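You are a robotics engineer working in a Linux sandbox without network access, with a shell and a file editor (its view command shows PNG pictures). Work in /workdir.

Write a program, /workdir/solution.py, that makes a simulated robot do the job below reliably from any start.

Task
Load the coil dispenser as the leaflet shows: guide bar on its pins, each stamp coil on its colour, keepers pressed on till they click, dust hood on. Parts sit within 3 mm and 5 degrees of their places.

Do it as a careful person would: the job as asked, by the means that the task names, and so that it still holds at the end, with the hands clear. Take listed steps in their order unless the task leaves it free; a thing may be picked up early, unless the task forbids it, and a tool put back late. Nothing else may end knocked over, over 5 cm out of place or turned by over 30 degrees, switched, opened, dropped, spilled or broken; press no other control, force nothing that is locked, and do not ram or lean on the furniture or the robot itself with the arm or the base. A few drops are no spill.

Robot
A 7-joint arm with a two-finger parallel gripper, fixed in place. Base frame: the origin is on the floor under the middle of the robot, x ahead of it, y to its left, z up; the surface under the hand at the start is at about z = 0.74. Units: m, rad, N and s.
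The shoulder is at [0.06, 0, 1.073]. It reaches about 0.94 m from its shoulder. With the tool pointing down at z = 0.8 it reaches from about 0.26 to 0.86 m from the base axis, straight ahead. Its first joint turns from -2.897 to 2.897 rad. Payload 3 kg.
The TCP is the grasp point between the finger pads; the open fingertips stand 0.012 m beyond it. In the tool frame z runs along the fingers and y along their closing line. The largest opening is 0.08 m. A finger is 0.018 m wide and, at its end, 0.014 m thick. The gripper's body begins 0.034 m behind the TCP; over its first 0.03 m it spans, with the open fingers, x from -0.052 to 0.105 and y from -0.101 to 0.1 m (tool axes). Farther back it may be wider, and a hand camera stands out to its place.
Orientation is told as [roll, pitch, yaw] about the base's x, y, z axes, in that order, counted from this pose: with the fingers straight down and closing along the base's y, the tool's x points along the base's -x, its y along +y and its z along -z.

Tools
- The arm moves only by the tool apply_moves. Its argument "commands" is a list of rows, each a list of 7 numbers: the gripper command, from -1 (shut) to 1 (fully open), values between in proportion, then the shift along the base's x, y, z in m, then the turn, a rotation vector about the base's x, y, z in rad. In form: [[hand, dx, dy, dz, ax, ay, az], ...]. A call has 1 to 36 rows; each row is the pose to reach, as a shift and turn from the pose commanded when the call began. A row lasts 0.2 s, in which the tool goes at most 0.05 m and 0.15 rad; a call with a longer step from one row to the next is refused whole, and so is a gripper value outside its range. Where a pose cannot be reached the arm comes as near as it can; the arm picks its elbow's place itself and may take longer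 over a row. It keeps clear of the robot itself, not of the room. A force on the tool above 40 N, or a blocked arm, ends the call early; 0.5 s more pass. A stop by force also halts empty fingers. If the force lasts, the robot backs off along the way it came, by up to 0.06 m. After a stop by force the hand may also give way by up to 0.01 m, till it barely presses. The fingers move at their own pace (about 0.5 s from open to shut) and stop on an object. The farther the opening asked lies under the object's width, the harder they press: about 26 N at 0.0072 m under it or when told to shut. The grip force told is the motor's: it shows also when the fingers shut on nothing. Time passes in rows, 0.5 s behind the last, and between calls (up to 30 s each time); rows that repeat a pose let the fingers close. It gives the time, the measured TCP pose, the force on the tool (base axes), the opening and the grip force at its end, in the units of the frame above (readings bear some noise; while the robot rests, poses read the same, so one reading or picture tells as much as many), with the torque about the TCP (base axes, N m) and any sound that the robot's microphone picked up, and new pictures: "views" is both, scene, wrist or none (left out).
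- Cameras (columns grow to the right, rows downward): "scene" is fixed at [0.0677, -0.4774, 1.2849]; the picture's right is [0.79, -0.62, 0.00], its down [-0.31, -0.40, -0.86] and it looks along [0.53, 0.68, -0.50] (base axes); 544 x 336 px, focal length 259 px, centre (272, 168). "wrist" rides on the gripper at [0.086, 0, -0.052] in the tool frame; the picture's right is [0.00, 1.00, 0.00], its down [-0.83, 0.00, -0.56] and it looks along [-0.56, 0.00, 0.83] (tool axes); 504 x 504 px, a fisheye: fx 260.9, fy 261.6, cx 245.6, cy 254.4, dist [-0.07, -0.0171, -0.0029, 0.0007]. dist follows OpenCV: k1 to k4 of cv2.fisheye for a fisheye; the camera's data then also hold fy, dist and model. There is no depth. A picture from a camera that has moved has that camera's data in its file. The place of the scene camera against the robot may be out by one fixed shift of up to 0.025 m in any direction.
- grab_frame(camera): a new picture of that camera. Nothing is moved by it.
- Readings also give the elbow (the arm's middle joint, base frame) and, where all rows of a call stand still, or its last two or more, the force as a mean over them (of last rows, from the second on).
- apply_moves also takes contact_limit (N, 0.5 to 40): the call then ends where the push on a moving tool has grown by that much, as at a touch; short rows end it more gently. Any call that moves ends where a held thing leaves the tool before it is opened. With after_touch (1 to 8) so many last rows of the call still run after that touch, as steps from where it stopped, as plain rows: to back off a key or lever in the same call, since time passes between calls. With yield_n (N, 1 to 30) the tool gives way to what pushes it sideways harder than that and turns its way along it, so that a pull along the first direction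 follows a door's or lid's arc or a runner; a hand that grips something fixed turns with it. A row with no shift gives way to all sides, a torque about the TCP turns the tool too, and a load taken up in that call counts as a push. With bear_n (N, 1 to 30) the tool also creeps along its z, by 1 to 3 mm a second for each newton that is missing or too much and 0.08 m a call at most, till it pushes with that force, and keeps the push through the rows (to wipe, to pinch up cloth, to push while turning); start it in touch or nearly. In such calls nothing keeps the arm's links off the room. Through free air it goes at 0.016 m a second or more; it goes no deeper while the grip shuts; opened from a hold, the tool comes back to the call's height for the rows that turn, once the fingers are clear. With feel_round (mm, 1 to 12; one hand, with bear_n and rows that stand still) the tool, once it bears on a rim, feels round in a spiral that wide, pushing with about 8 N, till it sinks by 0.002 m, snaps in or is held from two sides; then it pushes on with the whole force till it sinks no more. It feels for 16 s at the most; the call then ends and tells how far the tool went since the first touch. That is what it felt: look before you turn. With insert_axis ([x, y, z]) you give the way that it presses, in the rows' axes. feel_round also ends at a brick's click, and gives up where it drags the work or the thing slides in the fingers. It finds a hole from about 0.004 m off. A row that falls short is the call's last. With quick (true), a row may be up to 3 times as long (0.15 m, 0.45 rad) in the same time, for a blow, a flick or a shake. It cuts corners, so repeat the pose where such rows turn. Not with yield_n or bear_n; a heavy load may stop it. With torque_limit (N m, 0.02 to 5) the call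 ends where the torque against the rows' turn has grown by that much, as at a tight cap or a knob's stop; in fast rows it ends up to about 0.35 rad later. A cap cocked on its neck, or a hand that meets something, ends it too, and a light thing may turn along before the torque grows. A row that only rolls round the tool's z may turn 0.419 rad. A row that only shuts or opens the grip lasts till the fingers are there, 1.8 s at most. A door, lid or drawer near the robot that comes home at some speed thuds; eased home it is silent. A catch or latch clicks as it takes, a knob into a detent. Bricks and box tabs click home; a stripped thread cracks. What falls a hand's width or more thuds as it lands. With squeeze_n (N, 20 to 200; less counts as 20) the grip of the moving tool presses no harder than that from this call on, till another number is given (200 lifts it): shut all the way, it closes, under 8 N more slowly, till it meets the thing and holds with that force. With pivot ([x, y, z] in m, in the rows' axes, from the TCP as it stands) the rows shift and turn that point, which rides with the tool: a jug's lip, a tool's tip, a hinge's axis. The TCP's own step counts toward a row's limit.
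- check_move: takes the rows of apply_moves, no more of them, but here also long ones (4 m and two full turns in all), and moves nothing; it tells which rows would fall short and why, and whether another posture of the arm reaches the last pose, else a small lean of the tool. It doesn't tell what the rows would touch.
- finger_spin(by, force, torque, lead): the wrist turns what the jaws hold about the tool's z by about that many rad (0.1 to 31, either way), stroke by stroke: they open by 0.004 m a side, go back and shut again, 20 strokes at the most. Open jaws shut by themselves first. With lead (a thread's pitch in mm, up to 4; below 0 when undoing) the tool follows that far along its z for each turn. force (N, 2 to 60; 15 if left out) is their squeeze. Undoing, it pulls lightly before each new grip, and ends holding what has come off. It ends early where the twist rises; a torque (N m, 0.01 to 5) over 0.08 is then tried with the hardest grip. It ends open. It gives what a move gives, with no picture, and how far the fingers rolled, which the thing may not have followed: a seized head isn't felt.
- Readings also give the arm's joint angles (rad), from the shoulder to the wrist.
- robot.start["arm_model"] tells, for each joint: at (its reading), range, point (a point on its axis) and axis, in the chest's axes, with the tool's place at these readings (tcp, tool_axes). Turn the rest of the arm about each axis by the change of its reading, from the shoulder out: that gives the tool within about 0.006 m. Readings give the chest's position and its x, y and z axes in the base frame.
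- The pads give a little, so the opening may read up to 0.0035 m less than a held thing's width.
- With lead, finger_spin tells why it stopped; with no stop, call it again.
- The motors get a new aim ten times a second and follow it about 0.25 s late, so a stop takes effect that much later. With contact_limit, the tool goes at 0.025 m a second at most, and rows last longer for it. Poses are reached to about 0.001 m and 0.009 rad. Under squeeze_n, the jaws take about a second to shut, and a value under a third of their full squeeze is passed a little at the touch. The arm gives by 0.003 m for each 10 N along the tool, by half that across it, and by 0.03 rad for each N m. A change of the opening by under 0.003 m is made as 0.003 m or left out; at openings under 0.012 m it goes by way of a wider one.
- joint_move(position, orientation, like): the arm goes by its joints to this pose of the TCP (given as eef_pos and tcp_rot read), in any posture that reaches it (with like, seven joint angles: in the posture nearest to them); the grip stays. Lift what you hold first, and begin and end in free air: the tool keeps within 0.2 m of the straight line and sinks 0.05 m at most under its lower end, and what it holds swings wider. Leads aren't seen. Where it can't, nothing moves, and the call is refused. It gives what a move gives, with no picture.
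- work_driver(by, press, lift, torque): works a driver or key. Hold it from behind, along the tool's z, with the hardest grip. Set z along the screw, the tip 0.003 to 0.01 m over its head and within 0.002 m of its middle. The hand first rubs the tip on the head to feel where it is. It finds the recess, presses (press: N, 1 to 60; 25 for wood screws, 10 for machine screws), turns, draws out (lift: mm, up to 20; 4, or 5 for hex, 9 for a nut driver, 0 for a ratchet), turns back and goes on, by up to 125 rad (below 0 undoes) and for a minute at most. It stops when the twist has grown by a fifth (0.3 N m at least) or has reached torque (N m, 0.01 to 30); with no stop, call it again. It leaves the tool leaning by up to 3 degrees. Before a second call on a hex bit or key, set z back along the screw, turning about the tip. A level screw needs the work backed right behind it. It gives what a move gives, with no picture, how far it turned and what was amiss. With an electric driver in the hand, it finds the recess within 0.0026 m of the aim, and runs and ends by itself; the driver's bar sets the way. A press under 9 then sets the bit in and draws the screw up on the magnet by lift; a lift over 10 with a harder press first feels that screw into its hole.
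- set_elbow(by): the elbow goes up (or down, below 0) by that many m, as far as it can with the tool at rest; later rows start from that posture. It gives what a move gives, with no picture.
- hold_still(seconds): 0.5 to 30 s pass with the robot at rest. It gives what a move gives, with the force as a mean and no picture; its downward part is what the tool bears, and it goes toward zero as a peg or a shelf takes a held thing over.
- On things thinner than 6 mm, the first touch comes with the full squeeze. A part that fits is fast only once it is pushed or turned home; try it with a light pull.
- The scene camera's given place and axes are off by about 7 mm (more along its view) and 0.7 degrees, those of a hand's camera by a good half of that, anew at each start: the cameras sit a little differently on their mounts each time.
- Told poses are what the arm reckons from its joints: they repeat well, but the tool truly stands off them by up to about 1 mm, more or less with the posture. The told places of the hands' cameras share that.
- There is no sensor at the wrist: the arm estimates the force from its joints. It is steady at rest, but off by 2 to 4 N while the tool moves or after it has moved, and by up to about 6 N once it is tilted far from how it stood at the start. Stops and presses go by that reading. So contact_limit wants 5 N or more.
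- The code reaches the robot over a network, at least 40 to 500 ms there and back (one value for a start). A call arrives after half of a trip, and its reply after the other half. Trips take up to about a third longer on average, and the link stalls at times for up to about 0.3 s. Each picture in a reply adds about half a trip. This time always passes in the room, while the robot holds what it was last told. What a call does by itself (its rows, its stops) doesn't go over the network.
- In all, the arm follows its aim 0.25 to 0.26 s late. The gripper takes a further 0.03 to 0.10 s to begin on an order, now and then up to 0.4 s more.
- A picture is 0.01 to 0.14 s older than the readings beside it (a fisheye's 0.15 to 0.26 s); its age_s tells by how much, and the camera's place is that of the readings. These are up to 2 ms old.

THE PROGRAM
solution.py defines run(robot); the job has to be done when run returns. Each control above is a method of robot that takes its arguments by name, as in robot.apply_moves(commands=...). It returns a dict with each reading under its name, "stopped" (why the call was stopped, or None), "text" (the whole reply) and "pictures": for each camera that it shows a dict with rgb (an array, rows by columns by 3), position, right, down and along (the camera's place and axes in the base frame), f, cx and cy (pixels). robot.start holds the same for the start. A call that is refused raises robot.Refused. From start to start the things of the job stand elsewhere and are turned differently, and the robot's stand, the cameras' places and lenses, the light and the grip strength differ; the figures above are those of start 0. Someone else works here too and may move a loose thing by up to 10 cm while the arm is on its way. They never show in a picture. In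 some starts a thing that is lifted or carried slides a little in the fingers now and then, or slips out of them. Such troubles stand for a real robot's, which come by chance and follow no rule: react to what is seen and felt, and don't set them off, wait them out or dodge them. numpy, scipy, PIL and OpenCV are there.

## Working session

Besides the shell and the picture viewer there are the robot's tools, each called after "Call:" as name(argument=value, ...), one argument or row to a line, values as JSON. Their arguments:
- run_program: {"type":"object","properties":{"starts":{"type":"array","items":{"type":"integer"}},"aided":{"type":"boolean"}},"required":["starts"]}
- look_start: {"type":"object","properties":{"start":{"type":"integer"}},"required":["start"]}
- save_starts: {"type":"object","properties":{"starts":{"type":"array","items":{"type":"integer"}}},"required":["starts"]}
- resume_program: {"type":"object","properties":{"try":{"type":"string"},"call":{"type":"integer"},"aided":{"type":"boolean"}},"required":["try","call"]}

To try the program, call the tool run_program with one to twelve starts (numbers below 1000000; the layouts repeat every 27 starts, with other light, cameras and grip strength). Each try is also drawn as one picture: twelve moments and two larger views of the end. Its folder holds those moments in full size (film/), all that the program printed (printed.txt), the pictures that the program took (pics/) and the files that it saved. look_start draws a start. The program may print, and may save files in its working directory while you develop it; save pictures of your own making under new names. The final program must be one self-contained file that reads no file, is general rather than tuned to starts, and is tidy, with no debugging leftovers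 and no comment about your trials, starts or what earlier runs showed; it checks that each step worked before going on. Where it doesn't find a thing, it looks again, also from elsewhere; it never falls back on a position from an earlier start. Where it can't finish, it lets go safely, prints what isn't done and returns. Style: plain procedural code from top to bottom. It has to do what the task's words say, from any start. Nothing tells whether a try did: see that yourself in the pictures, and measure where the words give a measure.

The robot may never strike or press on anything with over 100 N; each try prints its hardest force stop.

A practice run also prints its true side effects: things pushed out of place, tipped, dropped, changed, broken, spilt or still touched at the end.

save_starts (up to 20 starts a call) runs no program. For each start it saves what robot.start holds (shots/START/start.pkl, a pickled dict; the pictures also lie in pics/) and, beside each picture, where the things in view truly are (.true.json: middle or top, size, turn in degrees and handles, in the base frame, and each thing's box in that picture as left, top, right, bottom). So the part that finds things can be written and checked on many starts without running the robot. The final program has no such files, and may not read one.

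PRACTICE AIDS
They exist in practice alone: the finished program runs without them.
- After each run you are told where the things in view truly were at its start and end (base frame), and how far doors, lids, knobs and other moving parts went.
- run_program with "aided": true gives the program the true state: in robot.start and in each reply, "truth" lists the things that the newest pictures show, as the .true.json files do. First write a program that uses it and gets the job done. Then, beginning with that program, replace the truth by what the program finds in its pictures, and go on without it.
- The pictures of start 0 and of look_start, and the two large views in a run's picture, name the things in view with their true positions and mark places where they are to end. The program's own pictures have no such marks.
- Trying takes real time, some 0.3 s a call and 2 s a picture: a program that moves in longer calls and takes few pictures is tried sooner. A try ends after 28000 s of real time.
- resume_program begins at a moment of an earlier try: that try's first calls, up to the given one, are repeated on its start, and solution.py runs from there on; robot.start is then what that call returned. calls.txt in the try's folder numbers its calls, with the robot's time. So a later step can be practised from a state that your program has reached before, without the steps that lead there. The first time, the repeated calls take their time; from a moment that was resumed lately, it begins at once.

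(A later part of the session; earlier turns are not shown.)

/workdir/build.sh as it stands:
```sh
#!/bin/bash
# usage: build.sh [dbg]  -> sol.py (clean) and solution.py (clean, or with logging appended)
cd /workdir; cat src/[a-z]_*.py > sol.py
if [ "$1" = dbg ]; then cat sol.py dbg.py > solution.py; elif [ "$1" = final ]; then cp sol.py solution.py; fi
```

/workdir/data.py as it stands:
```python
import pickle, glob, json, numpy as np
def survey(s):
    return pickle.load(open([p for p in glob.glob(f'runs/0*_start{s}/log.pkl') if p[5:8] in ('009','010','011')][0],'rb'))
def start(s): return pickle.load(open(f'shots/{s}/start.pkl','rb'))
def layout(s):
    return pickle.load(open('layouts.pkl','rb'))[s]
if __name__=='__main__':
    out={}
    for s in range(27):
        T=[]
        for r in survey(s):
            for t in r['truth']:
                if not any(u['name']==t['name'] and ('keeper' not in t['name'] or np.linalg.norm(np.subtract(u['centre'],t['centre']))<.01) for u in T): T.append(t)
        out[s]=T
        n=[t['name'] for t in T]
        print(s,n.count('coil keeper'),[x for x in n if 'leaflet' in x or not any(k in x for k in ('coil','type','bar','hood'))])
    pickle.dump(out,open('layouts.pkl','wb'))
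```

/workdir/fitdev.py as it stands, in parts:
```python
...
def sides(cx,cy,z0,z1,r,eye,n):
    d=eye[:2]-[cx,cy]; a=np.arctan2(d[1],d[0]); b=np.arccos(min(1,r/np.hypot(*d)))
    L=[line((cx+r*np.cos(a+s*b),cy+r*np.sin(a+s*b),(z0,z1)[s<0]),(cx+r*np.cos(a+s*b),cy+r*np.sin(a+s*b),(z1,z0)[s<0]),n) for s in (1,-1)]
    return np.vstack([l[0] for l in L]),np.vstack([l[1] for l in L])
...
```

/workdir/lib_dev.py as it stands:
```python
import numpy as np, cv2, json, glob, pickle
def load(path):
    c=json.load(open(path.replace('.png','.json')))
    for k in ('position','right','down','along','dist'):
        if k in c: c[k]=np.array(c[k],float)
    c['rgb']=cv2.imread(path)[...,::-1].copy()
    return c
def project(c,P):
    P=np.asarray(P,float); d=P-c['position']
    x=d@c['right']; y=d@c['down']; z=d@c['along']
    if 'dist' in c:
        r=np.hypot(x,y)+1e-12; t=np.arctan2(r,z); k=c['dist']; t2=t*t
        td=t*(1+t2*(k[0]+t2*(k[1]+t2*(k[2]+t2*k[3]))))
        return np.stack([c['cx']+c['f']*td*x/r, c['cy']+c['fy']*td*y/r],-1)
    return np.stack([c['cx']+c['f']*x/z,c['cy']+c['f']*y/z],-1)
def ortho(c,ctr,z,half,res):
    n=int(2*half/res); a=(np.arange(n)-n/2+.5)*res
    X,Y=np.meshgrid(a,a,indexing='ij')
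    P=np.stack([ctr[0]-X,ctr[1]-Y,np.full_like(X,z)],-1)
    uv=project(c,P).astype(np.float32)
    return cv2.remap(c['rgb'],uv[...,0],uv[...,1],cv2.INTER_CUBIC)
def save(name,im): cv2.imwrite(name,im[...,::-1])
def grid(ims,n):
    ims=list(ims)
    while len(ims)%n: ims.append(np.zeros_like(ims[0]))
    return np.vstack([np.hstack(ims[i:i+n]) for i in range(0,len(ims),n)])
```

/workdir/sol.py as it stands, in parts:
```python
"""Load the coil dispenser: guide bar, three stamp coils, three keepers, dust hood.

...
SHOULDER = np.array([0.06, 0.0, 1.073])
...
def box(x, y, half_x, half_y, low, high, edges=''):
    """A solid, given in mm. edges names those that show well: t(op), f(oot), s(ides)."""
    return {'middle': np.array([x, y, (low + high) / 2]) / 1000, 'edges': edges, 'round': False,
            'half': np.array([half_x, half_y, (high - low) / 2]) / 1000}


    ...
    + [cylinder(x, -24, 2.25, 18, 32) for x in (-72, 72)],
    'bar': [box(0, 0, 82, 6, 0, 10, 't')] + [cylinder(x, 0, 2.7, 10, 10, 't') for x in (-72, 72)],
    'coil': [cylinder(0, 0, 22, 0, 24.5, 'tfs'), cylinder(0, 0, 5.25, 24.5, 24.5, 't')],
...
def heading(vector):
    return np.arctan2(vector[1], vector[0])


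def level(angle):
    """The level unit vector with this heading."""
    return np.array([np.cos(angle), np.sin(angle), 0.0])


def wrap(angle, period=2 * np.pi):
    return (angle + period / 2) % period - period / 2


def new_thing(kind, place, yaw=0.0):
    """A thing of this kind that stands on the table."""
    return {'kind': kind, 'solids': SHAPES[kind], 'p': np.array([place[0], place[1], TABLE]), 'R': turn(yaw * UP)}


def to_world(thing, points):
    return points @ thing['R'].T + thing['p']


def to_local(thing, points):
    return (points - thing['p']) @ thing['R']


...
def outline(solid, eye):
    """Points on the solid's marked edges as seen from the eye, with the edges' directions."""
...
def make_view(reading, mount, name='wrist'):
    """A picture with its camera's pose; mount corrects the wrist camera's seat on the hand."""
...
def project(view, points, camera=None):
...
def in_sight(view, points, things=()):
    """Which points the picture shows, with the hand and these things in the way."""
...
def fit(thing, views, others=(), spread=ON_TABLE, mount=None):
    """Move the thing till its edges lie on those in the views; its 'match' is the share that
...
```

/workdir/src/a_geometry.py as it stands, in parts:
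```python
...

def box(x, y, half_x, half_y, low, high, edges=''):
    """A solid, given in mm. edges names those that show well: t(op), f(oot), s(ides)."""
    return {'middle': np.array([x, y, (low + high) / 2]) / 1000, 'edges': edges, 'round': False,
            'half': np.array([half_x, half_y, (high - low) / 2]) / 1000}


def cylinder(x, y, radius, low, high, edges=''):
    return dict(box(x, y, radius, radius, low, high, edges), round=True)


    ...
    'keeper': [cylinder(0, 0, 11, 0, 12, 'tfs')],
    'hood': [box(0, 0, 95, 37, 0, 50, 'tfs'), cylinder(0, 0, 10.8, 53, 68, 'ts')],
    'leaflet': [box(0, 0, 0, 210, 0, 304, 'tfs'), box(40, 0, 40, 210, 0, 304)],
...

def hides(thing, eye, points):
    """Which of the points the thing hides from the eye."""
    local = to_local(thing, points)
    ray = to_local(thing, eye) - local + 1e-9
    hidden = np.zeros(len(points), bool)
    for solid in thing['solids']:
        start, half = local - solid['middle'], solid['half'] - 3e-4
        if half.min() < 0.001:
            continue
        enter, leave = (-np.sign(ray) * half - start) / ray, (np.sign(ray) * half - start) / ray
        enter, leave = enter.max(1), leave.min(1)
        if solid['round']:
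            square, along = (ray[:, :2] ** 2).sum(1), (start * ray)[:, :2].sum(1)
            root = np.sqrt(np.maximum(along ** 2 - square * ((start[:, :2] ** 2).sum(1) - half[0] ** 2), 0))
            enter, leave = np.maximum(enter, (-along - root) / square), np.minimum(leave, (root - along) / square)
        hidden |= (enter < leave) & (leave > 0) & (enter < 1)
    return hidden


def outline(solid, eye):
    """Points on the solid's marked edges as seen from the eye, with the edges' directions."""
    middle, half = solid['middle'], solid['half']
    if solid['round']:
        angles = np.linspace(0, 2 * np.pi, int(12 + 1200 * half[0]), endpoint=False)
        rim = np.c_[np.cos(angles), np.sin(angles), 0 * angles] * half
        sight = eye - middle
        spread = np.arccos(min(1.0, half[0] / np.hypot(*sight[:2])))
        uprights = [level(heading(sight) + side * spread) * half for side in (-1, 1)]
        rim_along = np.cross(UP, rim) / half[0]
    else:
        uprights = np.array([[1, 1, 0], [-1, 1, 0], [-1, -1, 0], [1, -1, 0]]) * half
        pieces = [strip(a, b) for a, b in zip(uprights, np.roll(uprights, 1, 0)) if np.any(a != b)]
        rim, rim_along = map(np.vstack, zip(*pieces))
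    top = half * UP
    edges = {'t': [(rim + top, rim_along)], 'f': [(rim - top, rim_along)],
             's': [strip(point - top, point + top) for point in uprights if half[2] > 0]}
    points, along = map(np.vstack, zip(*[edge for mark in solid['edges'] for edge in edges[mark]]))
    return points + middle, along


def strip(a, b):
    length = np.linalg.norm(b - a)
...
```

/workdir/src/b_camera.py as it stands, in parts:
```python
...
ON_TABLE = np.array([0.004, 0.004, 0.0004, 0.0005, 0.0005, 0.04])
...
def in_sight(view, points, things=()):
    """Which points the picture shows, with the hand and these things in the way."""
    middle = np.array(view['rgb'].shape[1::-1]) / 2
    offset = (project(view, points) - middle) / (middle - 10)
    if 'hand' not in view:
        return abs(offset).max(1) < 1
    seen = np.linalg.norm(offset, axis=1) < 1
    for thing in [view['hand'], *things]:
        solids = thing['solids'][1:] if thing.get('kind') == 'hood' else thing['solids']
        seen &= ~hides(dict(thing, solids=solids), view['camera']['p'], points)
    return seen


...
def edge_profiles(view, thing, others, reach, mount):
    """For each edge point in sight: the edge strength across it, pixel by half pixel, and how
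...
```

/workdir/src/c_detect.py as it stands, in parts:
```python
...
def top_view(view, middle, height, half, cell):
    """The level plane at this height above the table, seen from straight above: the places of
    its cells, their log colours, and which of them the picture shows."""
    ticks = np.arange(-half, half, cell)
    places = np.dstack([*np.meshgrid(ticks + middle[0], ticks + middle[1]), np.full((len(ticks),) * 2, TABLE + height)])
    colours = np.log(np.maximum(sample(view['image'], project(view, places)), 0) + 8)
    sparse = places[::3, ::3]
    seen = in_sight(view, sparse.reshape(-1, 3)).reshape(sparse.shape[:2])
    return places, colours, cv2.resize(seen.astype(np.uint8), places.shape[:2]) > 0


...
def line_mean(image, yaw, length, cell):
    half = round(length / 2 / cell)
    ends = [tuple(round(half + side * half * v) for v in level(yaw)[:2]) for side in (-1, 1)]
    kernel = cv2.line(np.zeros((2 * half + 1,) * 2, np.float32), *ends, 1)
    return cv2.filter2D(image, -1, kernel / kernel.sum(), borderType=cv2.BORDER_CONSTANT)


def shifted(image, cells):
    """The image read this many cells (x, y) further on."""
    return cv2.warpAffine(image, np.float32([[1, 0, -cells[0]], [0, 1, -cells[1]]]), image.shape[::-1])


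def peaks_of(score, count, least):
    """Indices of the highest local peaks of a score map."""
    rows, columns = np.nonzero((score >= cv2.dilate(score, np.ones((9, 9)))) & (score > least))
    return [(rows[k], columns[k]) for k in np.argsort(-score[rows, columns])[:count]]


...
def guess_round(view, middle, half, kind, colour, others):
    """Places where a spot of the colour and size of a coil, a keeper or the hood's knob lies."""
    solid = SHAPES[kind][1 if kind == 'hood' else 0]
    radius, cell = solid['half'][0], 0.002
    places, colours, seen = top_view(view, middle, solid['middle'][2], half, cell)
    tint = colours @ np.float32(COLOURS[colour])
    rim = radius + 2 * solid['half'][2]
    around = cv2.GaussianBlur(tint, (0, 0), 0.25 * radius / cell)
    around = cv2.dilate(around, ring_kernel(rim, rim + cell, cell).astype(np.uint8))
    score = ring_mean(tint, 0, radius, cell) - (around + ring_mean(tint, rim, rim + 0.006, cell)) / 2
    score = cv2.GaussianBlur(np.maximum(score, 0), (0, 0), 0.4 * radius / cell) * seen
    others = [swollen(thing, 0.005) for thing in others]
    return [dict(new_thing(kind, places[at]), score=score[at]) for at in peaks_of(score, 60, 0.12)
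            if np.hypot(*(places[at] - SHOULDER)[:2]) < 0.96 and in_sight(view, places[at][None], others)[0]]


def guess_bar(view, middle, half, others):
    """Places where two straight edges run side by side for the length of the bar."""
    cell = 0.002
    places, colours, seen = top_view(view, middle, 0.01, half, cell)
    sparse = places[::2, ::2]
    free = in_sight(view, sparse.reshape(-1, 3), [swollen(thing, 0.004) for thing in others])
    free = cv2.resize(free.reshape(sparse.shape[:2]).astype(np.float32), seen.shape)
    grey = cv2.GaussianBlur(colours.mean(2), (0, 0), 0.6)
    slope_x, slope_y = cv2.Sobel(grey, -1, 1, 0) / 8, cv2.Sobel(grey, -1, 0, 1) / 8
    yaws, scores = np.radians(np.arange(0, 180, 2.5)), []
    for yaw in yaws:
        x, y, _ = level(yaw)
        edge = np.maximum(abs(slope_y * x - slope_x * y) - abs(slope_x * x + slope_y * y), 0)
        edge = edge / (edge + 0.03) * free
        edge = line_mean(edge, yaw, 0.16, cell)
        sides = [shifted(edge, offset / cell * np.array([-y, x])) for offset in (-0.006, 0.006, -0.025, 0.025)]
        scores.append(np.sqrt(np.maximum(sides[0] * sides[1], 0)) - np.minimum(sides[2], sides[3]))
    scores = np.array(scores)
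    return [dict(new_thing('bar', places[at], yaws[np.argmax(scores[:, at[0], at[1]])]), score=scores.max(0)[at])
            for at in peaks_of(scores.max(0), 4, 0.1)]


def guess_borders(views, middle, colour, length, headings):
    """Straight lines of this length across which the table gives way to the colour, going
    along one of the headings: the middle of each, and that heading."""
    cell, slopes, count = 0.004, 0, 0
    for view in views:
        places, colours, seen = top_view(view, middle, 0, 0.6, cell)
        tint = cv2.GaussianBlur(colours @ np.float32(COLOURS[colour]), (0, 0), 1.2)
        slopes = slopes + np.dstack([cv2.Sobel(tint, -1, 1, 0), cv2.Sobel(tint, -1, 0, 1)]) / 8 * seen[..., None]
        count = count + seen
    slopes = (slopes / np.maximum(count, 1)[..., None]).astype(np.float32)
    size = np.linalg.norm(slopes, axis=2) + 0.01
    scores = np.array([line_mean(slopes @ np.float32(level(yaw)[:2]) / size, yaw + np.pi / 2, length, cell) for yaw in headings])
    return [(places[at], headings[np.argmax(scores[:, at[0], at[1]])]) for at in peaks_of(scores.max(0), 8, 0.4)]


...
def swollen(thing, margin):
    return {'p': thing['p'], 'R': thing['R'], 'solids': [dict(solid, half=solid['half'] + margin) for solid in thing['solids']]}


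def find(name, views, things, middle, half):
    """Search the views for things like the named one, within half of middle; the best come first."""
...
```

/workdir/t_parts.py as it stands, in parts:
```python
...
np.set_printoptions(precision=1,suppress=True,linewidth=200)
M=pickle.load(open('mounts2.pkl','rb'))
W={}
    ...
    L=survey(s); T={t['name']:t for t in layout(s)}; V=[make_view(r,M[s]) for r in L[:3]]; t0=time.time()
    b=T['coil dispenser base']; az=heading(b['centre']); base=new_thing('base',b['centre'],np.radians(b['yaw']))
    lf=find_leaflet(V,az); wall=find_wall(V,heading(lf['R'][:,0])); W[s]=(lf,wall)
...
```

View /workdir/v/a.png

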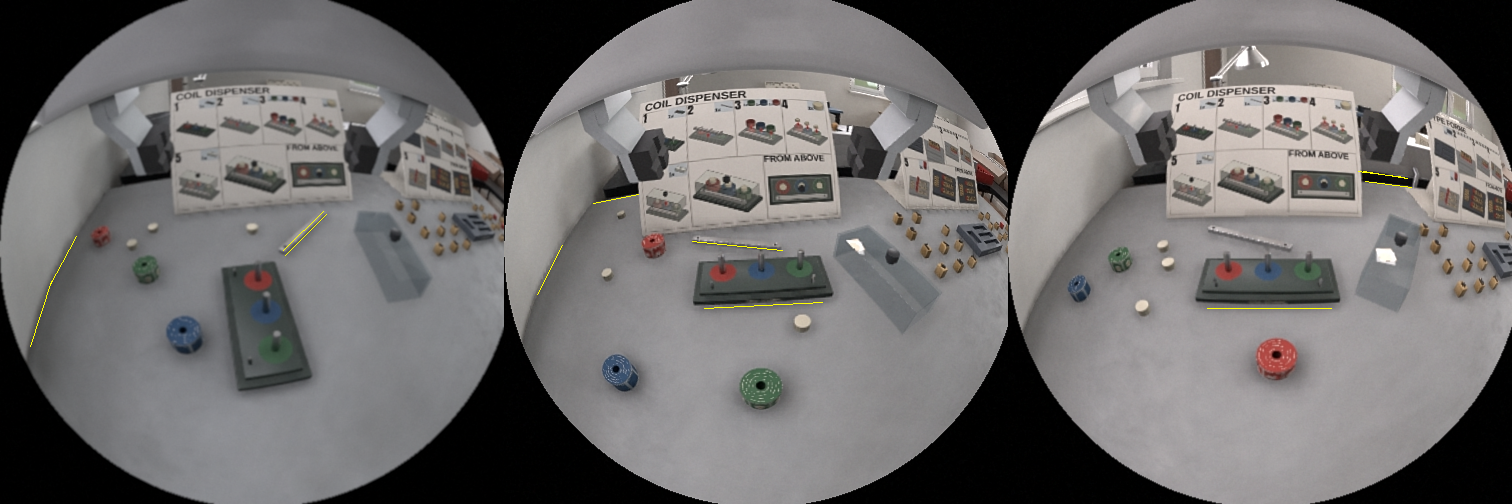

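```bash
cd /workdir; python3 - <<'EOF'
s=open('src/c_detect.py').read()
a=s.index("def guess_bar"); b=s.index("def guess_borders")
s=s[:a]+'''def guess_bar(view, middle, half, others):
    """Places where a thin strip of the bar's length stands out from the table on both sides."""
    cell = 0.003
    places, colours, seen = top_view(view, middle, 0.006, half, cell)
    grey = np.clip(45 * colours.mean(2), 0, 255)
    strips = abs(grey - cv2.medianBlur(grey.astype(np.uint8), 17) - 0.5)
    strips = strips / (strips + 3) * shown(view, places, [swollen(thing, 0.003) for thing in others])
    strips = cv2.GaussianBlur(strips, (0, 0), 1.2)
    yaws, scores = np.radians(np.arange(0, 180, 4)), []
    for yaw in yaws:
        along = line_mean(strips, yaw, 0.164, cell)
        beside = [shifted(along, side * 0.024 / cell * level(yaw + np.pi / 2)) for side in (-1, 1)]
        scores.append(along - (beside[0] + beside[1]) / 2)
    score = np.max(scores, axis=0) * seen * within_reach(places)
    return [dict(new_thing('bar', places[at], yaws[np.argmax([one[at] for one in scores])]), score=score[at])
            for at in peaks_of(score, 4, 0.12)]


'''+s[b:]
s=s.replace('''    sparse = places[::3, ::3]
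    seen = in_sight(view, sparse.reshape(-1, 3)).reshape(sparse.shape[:2])
    return places, colours, cv2.resize(seen.astype(np.uint8), places.shape[:2]) > 0
''','''    return places, colours, shown(view, places)


def shown(view, places, things=()):
    sparse = places[1::3, 1::3]
    seen = in_sight(view, sparse.reshape(-1, 3), things).reshape(sparse.shape[:2])
    return cv2.resize(seen.astype(np.float32), places.shape[:2])


def within_reach(places):
    return np.linalg.norm((places - SHOULDER)[..., :2], axis=-1) < 0.95
''')
s=s.replace("""            if np.hypot(*(places[at] - SHOULDER)[:2]) < 0.96 and in_sight""","""            if in_sight""").replace("0.4 * radius / cell) * seen","0.4 * radius / cell) * seen * within_reach(places)")
open('src/c_detect.py','w').write(s)
s=open('src/a_geometry.py').read()
s=s.replace("[box(0, 0, 82, 6, 0, 10, 't')]","[box(0, 0, 82, 6, 0, 10, 'tf')]")
open('src/a_geometry.py','w').write(s)
EOF
./build.sh; cat > t_bar.py <<'EOF'
from sol import *
from data import *
import lib_dev,sys,time
M=pickle.load(open('mounts2.pkl','rb')); W={**pickle.load(open('fixed0.pkl','rb')),**pickle.load(open('fixed1.pkl','rb'))}
for s in range(int(sys.argv[1]),27,2):
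    L=survey(s); T={t['name']:t for t in layout(s)}; V=[make_view(r,M[s]) for r in L[:6]]
    mk=lambda k,n:new_thing(k,T[n]['centre'],np.radians(T[n]['yaw']))
    things=dict(base=mk('base','coil dispenser base'),hood=mk('hood','dust hood'),leaflet=W[s][0],wall=W[s][1]); az=heading(things['base']['p']); o='%2d'%s; t=time.time()
    tb=mk('bar','guide bar')
    for VV in (V[:3],V[3:6]):
        o+=' |'
        for g in find('bar',VV,things,0.65*level(az+.1),0.45)[:4]:
            e=1000*to_local(tb,g['p']); o+=' %.2f,%.2f(%.0f,%.0f,%.0f)'%(g['match'],g['score'],e[0],e[1],np.degrees(wrap(heading(g['R'][:,0])-heading(tb['R'][:,0]),np.pi)))
    print(o.replace('0.','.'),'%.0fs'%(time.time()-t))
EOF
export OMP_NUM_THREADS=1; (python3 t_bar.py 0 > o0.txt & python3 t_bar.py 1 > o1.txt; wait); sort -n o0.txt o1.txt
```

```text
 0 | .92,.59(0,-1,0) .61,.50(381,-174,-76) .60,.48(388,-201,-76) .60,.57(391,-213,-77) | .94,.56(0,-0,0) .94,.42(0,-0,0) .52,.56(392,-166,-77) .52,.63(398,-191,-76) 19s
 1 | .80,.49(2,4,-0) .73,.57(10,4,-0) .55,.51(-117,-15,-44) .54,.49(-85,-45,-43) | .51,.59(-111,-37,-43) .48,.59(-21,-122,-44) .48,.59(-46,-98,-43) .48,.59(-68,-78,-43) 20s
 2 | .92,.60(-0,-0,-0) .60,.52(67,300,-38) .59,.46(144,240,-38) .57,.47(427,-23,56) | .88,.63(-0,-0,-0) .88,.57(-0,-0,-0) .57,.55(161,243,-38) .55,.54(85,302,-38) 19s
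 3 | .75,.43(449,198,-85) .69,.44(446,241,-84) .58,.52(132,-18,6) .58,.42(401,511,-85) | .91,.50(0,1,0) .56,.43(-49,-50,6) .55,.49(-41,-49,6) .55,.48(-107,-56,6) 19s
 4 | .84,.60(2,2,-1) .56,.38(396,-110,35) .54,.40(-111,116,-3) .54,.37(383,-4,85) | .91,.57(2,3,-1) .63,.44(143,110,-2) .61,.39(-102,126,-5) .61,.39(-111,127,-5) 18s
 5 | .96,.55(10,-87,4) .87,.61(-0,1,-0) .56,.57(-61,-79,4) .56,.51(-87,-80,4) | .95,.59(-0,0,0) .67,.59(19,-74,4) .63,.59(-29,-77,4) .61,.64(-76,-80,4) 17s
 6 | .79,.40(-2,-2,1) .79,.43(-2,-2,1) .57,.45(-98,51,-5) .57,.51(-122,53,-4) | .87,.51(-1,0,1) .59,.48(120,41,-4) .57,.54(-84,54,-4) .56,.41(86,44,-4) 18s
 7 | .86,.50(-0,-1,-0) .68,.45(-398,-237,-73) .58,.52(60,77,18) .57,.59(92,87,18) | .94,.50(0,0,-0) .94,.48(0,0,-0) .56,.61(53,77,17) .55,.59(94,90,17) 16s
 8 | .86,.57(-0,1,1) .57,.53(-80,-75,14) .57,.41(130,-14,12) .56,.52(-379,-64,57) | .91,.62(-1,-0,0) .58,.49(65,-42,14) .58,.61(-69,-74,14) .51,.45(-379,-66,52) 13s
 9 | .96,.64(0,-0,-0) .58,.46(19,309,-14) .55,.56(-7,316,-14) .54,.50(-7,316,-14) | .94,.55(0,0,-0) .94,.67(0,0,-0) .55,.55(7,325,-13) .54,.37(180,284,-13) 14s
10 | .92,.54(-1,0,-1) .60,.42(-50,0,-0) .59,.42(-80,1,-1) .55,.50(-41,73,-19) | .96,.56(-1,1,-0) .68,.43(-418,79,71) .57,.53(-44,77,-19) .56,.52(-31,73,-19) 13s
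11 | .58,.52(-49,75,0) .58,.50(6,75,0) .58,.52(351,-8,89) .57,.54(-91,75,-0) | .62,.66(94,85,0) .57,.55(74,85,0) .54,.54(-98,86,-1) .52,.63(-108,86,-1) 13s
12 | .89,.50(-0,-0,-0) .82,.48(258,-554,1) .62,.52(-222,-561,1) .55,.56(-225,-132,-89) | .85,.49(-0,-1,-0) .80,.46(151,-556,0) .58,.62(-225,-146,-89) .57,.56(-225,-153,-89) 15s
13 | .83,.54(-0,-2,0) .54,.44(-159,50,-7) .53,.54(-171,53,-8) .53,.44(-123,47,-7) | .90,.58(0,-2,0) .59,.45(368,-174,-8) .56,.53(-113,56,-7) .55,.59(-159,61,-7) 15s
14 | .72,.46(-1,-15,0) .52,.37(-488,-201,-88) .50,.37(351,-130,41) .50,.37(-69,42,3) | .84,.59(-0,-1,1) .59,.47(-3,55,2) .58,.37(-141,50,2) .57,.49(-58,53,2) 15s
15 | .76,.62(0,-2,0) .58,.41(-469,-286,-82) .56,.44(-81,62,7) .56,.44(-24,69,7) | .90,.57(0,-1,0) .56,.44(-164,66,6) .53,.48(-38,80,7) .53,.54(-24,81,7) 14s
16 | .67,.42(453,212,-87) .62,.51(-213,-35,3) .61,.40(-151,-33,2) .55,.45(-193,-36,3) | .93,.48(-0,-0,-0) .60,.40(-451,78,1) .59,.58(-156,-44,3) .56,.44(-162,-44,3) 14s
17 | .91,.59(4,-0,-1) .64,.44(288,177,3) .63,.44(196,172,3) .60,.52(129,178,4) | .91,.61(1,-0,-1) .62,.46(42,176,3) .58,.53(158,183,4) .57,.53(69,178,3) 14s
18 | .87,.54(-1,0,-0) .64,.49(9,75,22) .63,.49(42,89,22) .56,.50(126,123,21) | .94,.56(-0,1,0) .94,.54(-0,1,0) .53,.56(97,124,23) .53,.54(30,96,22) 15s
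19 | .82,.56(2,-0,1) .78,.38(415,42,-83) .74,.45(394,227,-83) .70,.39(366,477,-84) | .92,.57(1,0,1) .63,.48(97,-41,3) .63,.41(389,258,-82) .60,.46(-3,-48,4) 13s
20 | .91,.61(-0,0,0) .58,.52(-283,110,81) .58,.50(-281,122,82) .57,.56(-294,34,81) | .95,.63(0,0,0) .95,.63(0,0,0) .58,.61(-295,37,81) .57,.57(-282,129,82) 15s
21 | .85,.57(-0,-2,-0) .64,.42(159,-34,-34) .59,.43(66,40,-49) .57,.52(3,115,-50) | .92,.55(0,-1,-0) .63,.59(15,117,-50) .61,.56(41,86,-50) .59,.57(165,-61,-49) 14s
22 | .82,.56(-1,-1,0) .57,.49(-29,98,-27) .56,.45(-54,111,-27) .54,.48(-92,130,-28) | .92,.55(-0,-0,0) .62,.41(-532,117,70) .55,.56(-24,98,-27) .54,.59(-116,146,-27) 13s
23 | .61,.55(-152,-182,-88) .59,.53(-160,-240,-89) .58,.58(-154,-107,-88) .57,.60(-165,-46,-87) | .88,.59(-1,-1,-0) .68,.42(364,-583,1) .57,.59(-163,-197,-88) .56,.62(-161,-241,-88) 15s
24 | .87,.58(1,-2,0) .60,.51(114,131,7) .56,.50(32,120,7) .54,.52(382,78,50) | .54,.62(8,119,6) .54,.60(19,121,6) .53,.58(76,127,7) .53,.58(106,131,7) 12s
25 | .84,.56(0,1,-1) .63,.39(188,16,-10) .58,.35(121,29,-11) .53,.35(448,-114,27) | .93,.59(0,1,-0) .61,.36(-7,64,-10) .58,.34(-415,-323,78) .57,.38(167,32,-10) 13s
26 | .58,.55(161,183,82) .54,.53(152,51,73) .54,.52(140,13,83) .53,.48(147,73,83) | .92,.53(-0,0,0) .54,.61(160,179,84) .53,.61(149,77,84) .52,.58(149,76,84) 13s
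```

```bash
cd /workdir; cat > devdraw.py <<'EOF'
from sol import *
import lib_dev
def overlay(view,things,k=3,size=(750,500),gain=1.0,centre=None,others=(),dots=True):
    im=np.clip(cv2.resize(view['image'],None,fx=k,fy=k,interpolation=cv2.INTER_CUBIC)*gain,0,255).astype(np.uint8); U=[]
    for th in things:
        eye=to_local(th,view['camera']['p'])
        P=to_world(th,np.vstack([outline(s,eye)[0] for s in th['solids'] if s['edges']])); P=P[in_sight(view,P,[th,*others])]
        uv=project(view,P); U.append(uv)
        if dots:
            for u in uv: cv2.circle(im,tuple(np.round(((u+.5)*k-.5)*16).astype(int)),16,(255,255,0),-1,cv2.LINE_AA,4)
    U=np.vstack(U)
    if size is None: return im
    c=(U.min(0)+U.max(0))/2 if centre is None else np.array(centre)
    return cv2.getRectSubPix(im,size,tuple(np.round(c*k).astype(float)))
def show(ims,n,name='v/a.png'): lib_dev.save(name,lib_dev.grid(ims,n))
EOF
OMP_NUM_THREADS=1 python3 -c "
from devdraw import *
from data import *
L=pickle.load(open('runs/006_start12/log.pkl','rb')); print([r['tag'] for r in L])
B=[r for r in L if r['tag']=='base']; b=[t for t in B[-1]['truth'] if 'base' in t['name']][0]; m=np.zeros(6); V=[make_view(r,m) for r in B]
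g=fit(new_thing('base',b['centre'],np.radians(b['yaw'])),V,mount=m); g=fit(g,V,mount=m); print(g['match'],m*1000)
H=[r for r in L if r['tag']=='hood']; h=[t for t in H[-1]['truth'] if 'hood' in t['name']][0]; V=[make_view(r,m) for r in H]
g=fit(new_thing('hood',h['centre'],np.radians(h['yaw'])),V); print(g['match'],g['p'],h)
show([overlay(v,[g],k=2,size=(750,600),gain=1.4) for v in V[:4]],2)
"
```

```text
['hand', 'hand', 'hand', 'base', 'base', 'base', 'base', 'base', 'base', 'bar', 'bar', 'bar', 'bar', 'bar', 'bar', 'blue', 'blue', 'blue', 'blue', 'blue', 'blue', 'keeper', 'keeper', 'keeper', 'keeper', 'keeper', 'keeper', 'hood', 'hood', 'hood', 'hood', 'hood', 'hood', 'leaflet', 'leaflet', 'leaflet']
0.8381025050046169 [-3.99169339  1.99356847  0.92986939  3.46875585  7.14966744 -5.82997541]
0.5789226536258306 [ 0.65667377 -0.32007958  0.73894171] {'name': 'dust hood', 'centre': [0.657, -0.32, 0.774], 'size': [0.19, 0.074, 0.068], 'yaw': -18.0, 'tilt': 0, 'foot_top_z': [0.74, 0.808]}
```

View /workdir/v/a.png

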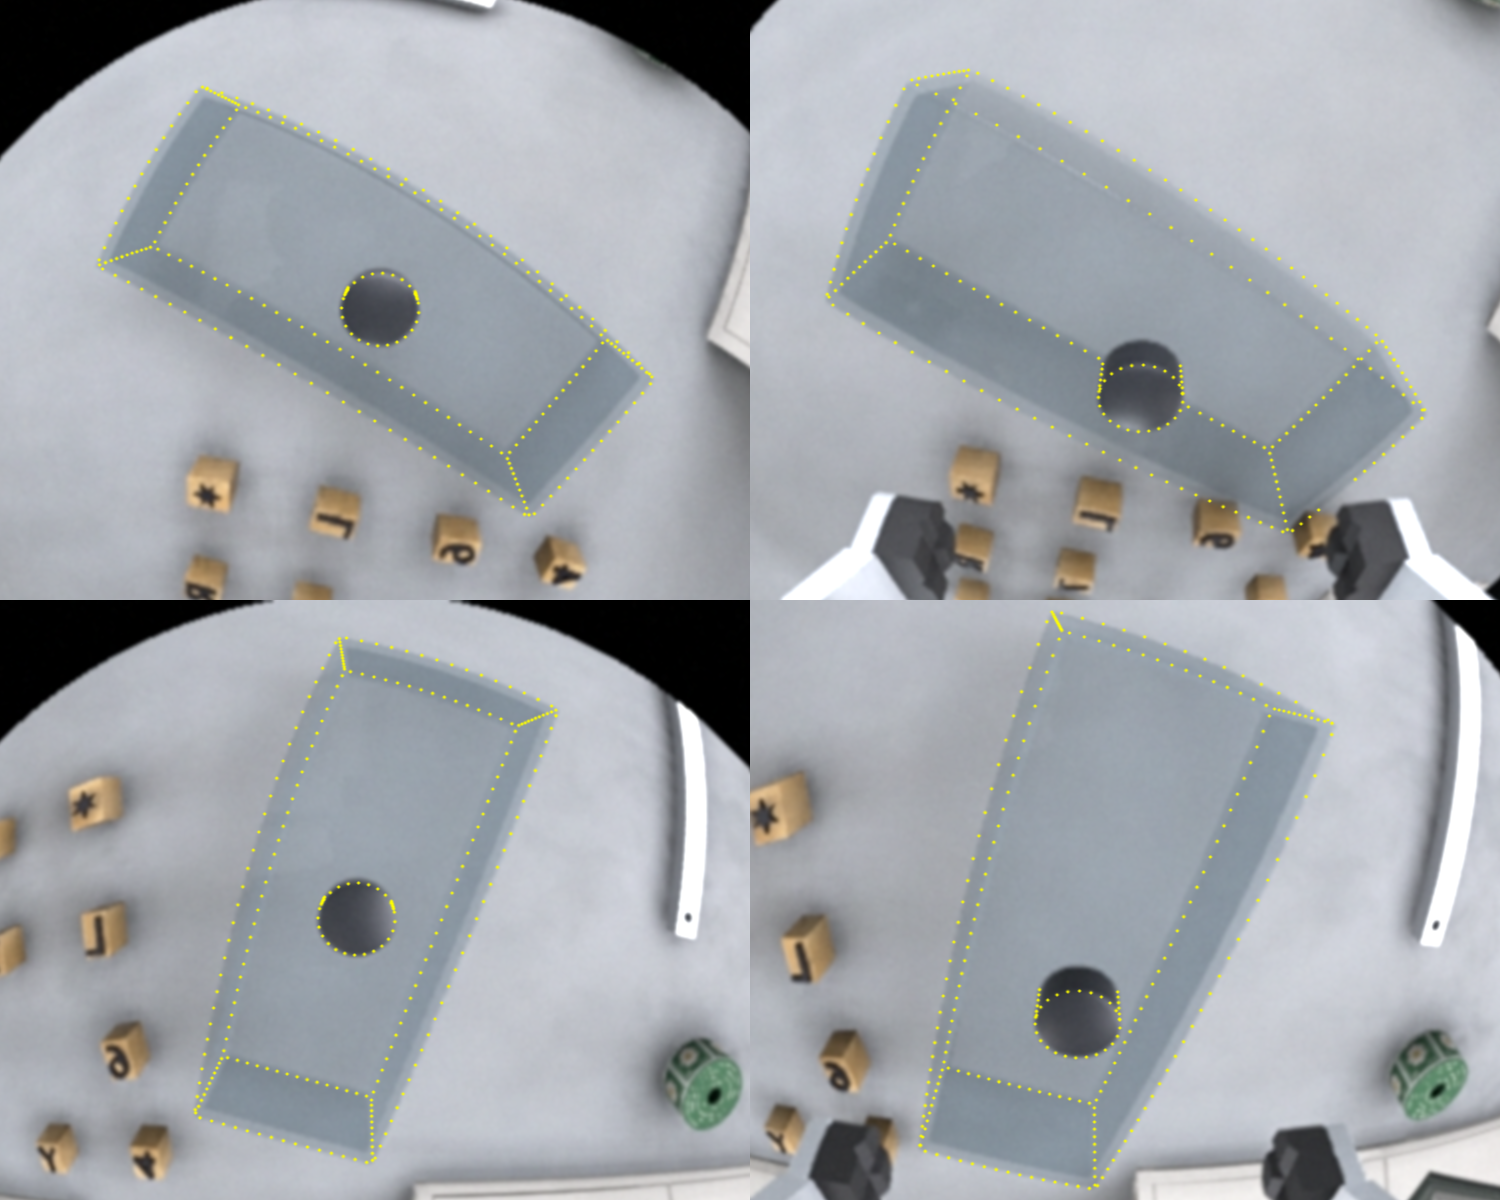

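```bash
cd /workdir; python3 - <<'EOF'
s=open('src/a_geometry.py').read()
a=s.index("def hides"); b=s.index("def outline")
s=s[:a]+'''def blocks(solid, eye, points):
    """Which of the points the solid hides from the eye."""
    start, ray, half = points - solid['middle'], eye - points + 1e-9, solid['half'] - 3e-4
    if half.min() < 0.001:
        return np.zeros(len(points), bool)
    enter = ((-np.sign(ray) * half - start) / ray).max(1)
    leave = ((np.sign(ray) * half - start) / ray).min(1)
    if solid['round']:
        square, along = (ray[:, :2] ** 2).sum(1), (start * ray)[:, :2].sum(1)
        root = np.sqrt(np.maximum(along ** 2 - square * ((start[:, :2] ** 2).sum(1) - half[0] ** 2), 0))
        enter, leave = np.maximum(enter, (-along - root) / square), np.minimum(leave, (root - along) / square)
    return (enter < leave) & (leave > 0) & (enter < 1)


'''+s[b:]
s=s.replace("""for mark in solid['edges'] for edge in edges[mark]]))
    return points + middle, along
""","""for mark in solid['edges'] for edge in edges[mark]]))
    points = points + middle
    seen = ~blocks(solid, 2 * points - eye if solid['skin'] == 'lining' else eye, points)
    return points[seen], along[seen]
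""")
s=s.replace('''def box(x, y, half_x, half_y, low, high, edges=''):
    """A solid, given in mm. edges names those that show well: t(op), f(oot), s(ides)."""
    return {'middle': np.array([x, y, (low + high) / 2]) / 1000, 'edges': edges, 'round': False,
            'half': np.array([half_x, half_y, (high - low) / 2]) / 1000}''','''def box(x, y, half_x, half_y, low, high, edges='', skin='opaque'):
    """A solid, given in mm. edges names those that show well: t(op), f(oot), s(ides).
    Its skin is opaque, clear, or the lining of a clear solid."""
    return {'middle': np.array([x, y, (low + high) / 2]) / 1000, 'edges': edges, 'skin': skin,
            'half': np.array([half_x, half_y, (high - low) / 2]) / 1000, 'round': False}''')
s=s.replace("""[box(0, 0, 95, 37, 0, 50, 'tfs'), cylinder(0, 0, 10.8, 53, 68, 'ts')]""","""[box(0, 0, 95, 37, 0, 50, 'tfs', 'clear'), box(0, 0, 92, 34, 0, 47, 'tfs', 'lining'),
             cylinder(0, 0, 10.8, 50, 68, 'tfs')]""")
open('src/a_geometry.py','w').write(s)
s=open('src/b_camera.py').read()
s=s.replace("""        solids = thing['solids'][1:] if thing.get('kind') == 'hood' else thing['solids']
        seen &= ~hides(dict(thing, solids=solids), view['camera']['p'], points)
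""","""        eye, local = to_local(thing, view['camera']['p']), to_local(thing, points)
        for solid in thing['solids']:
            if solid['skin'] == 'opaque':
                seen &= ~blocks(solid, eye, local)
""")
open('src/b_camera.py','w').write(s)
EOF
./build.sh; cat > t_dims.py <<'EOF'
from devdraw import *
from data import *
np.set_printoptions(precision=2,suppress=True,linewidth=200)
def tune(kind,make,x0,V,g,steps=(0.6,0.3,0.15),others=()):
    x=np.array(x0,float)
    def sc(x):
        t=dict(g,solids=make(*x)); tot=[]
        for v in V:
            st=edge_profiles(v,t,others,1,None)[0]; st=st[:,st.shape[1]//2]; tot.append(st/(st+15))
        return np.concatenate(tot).mean()
    for st in steps:
        for rep in range(2):
            for i in range(len(x)):
                c=[x+d*st*np.eye(len(x))[i] for d in (-2,-1,0,1,2)]; x=c[int(np.argmax([sc(y) for y in c]))]
            g=fit(dict(g,solids=make(*x)),V,others,spread=ON_TABLE*[.3,.3,.1,1,1,.3])
    print(kind,x,'match %.2f'%g['match'],g['p']*1000); return g
if __name__=='__main__':
    L=pickle.load(open('runs/006_start12/log.pkl','rb'))
    B=[r for r in L if r['tag']=='base']; b=[t for t in B[-1]['truth'] if 'base' in t['name']][0]; m=np.zeros(6); V=[make_view(r,m) for r in B]
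    g=fit(new_thing('base',b['centre'],np.radians(b['yaw'])),V,mount=m); g=fit(g,V,mount=m)
    def get(tag,kind,key):
        H=[r for r in L if r['tag']==tag]; h=min([t for t in H[-1]['truth'] if key in t['name']],key=lambda t:np.linalg.norm(np.subtract(t['centre'],H[-1]['eef_pos']))); V=[make_view(r,m) for r in H if h['centre'] in [t['centre'] for t in r['truth']]]
        return V,fit(new_thing(kind,h['centre'],np.radians(h['yaw'])),V)
    ims=[]
    V,g=get('hood','hood','hood')
    g=tune('hood',lambda a,b,c,d,e,f,r,z0,z1:[box(0,0,a,b,0,c,'tfs','clear'),box(0,0,d,e,0,f,'tfs','lining'),cylinder(0,0,r,z0,z1,'tfs')],[95,37,50,92,34,47,10.8,50,68],V,g); ims.append(overlay(V[1],[g],k=2,size=(750,500)))
    V,g=get('blue','coil','blue')
    g=tune('coil',lambda r,z0,h,q,zq:[cylinder(0,0,r,z0,h,'tfs'),cylinder(0,0,q,zq,zq,'t')],[22,0,24.5,5.25,24.5],V,g); ims.append(overlay(V[1],[g],k=4))
    V,g=get('keeper','keeper','keeper')
    g=tune('keeper',lambda r,z0,h:[cylinder(0,0,r,z0,h,'tfs')],[11,0,12],V,g); ims.append(overlay(V[1],[g],k=6))
    V,g=get('bar','bar','bar')
    g=tune('bar',lambda a,b,z0,h,r,x:[box(0,0,a,b,z0,h,'tf')]+[cylinder(s*x,0,r,10,10,'t') for s in (1,-1)],[82,6,0,10,2.7,72],V,g); ims.append(overlay(V[1],[g],k=3))
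    show(ims,2)
EOF
OMP_NUM_THREADS=1 python3 t_dims.py
```

```text
hood [94.85 36.85 50.15 92.   34.   47.   10.8  54.2  67.7 ] match 0.70 [ 656.7  -320.04  739.08]
coil [22.    2.1  24.35  5.25 24.65] match 0.84 [721.34 164.94 740.17]
keeper [11.    0.9  11.85] match 0.69 [658.66 303.11 739.94]
bar [81.7   6.    2.55 10.    2.7  71.85] match 0.81 [ 580.07 -167.65  739.45]
```

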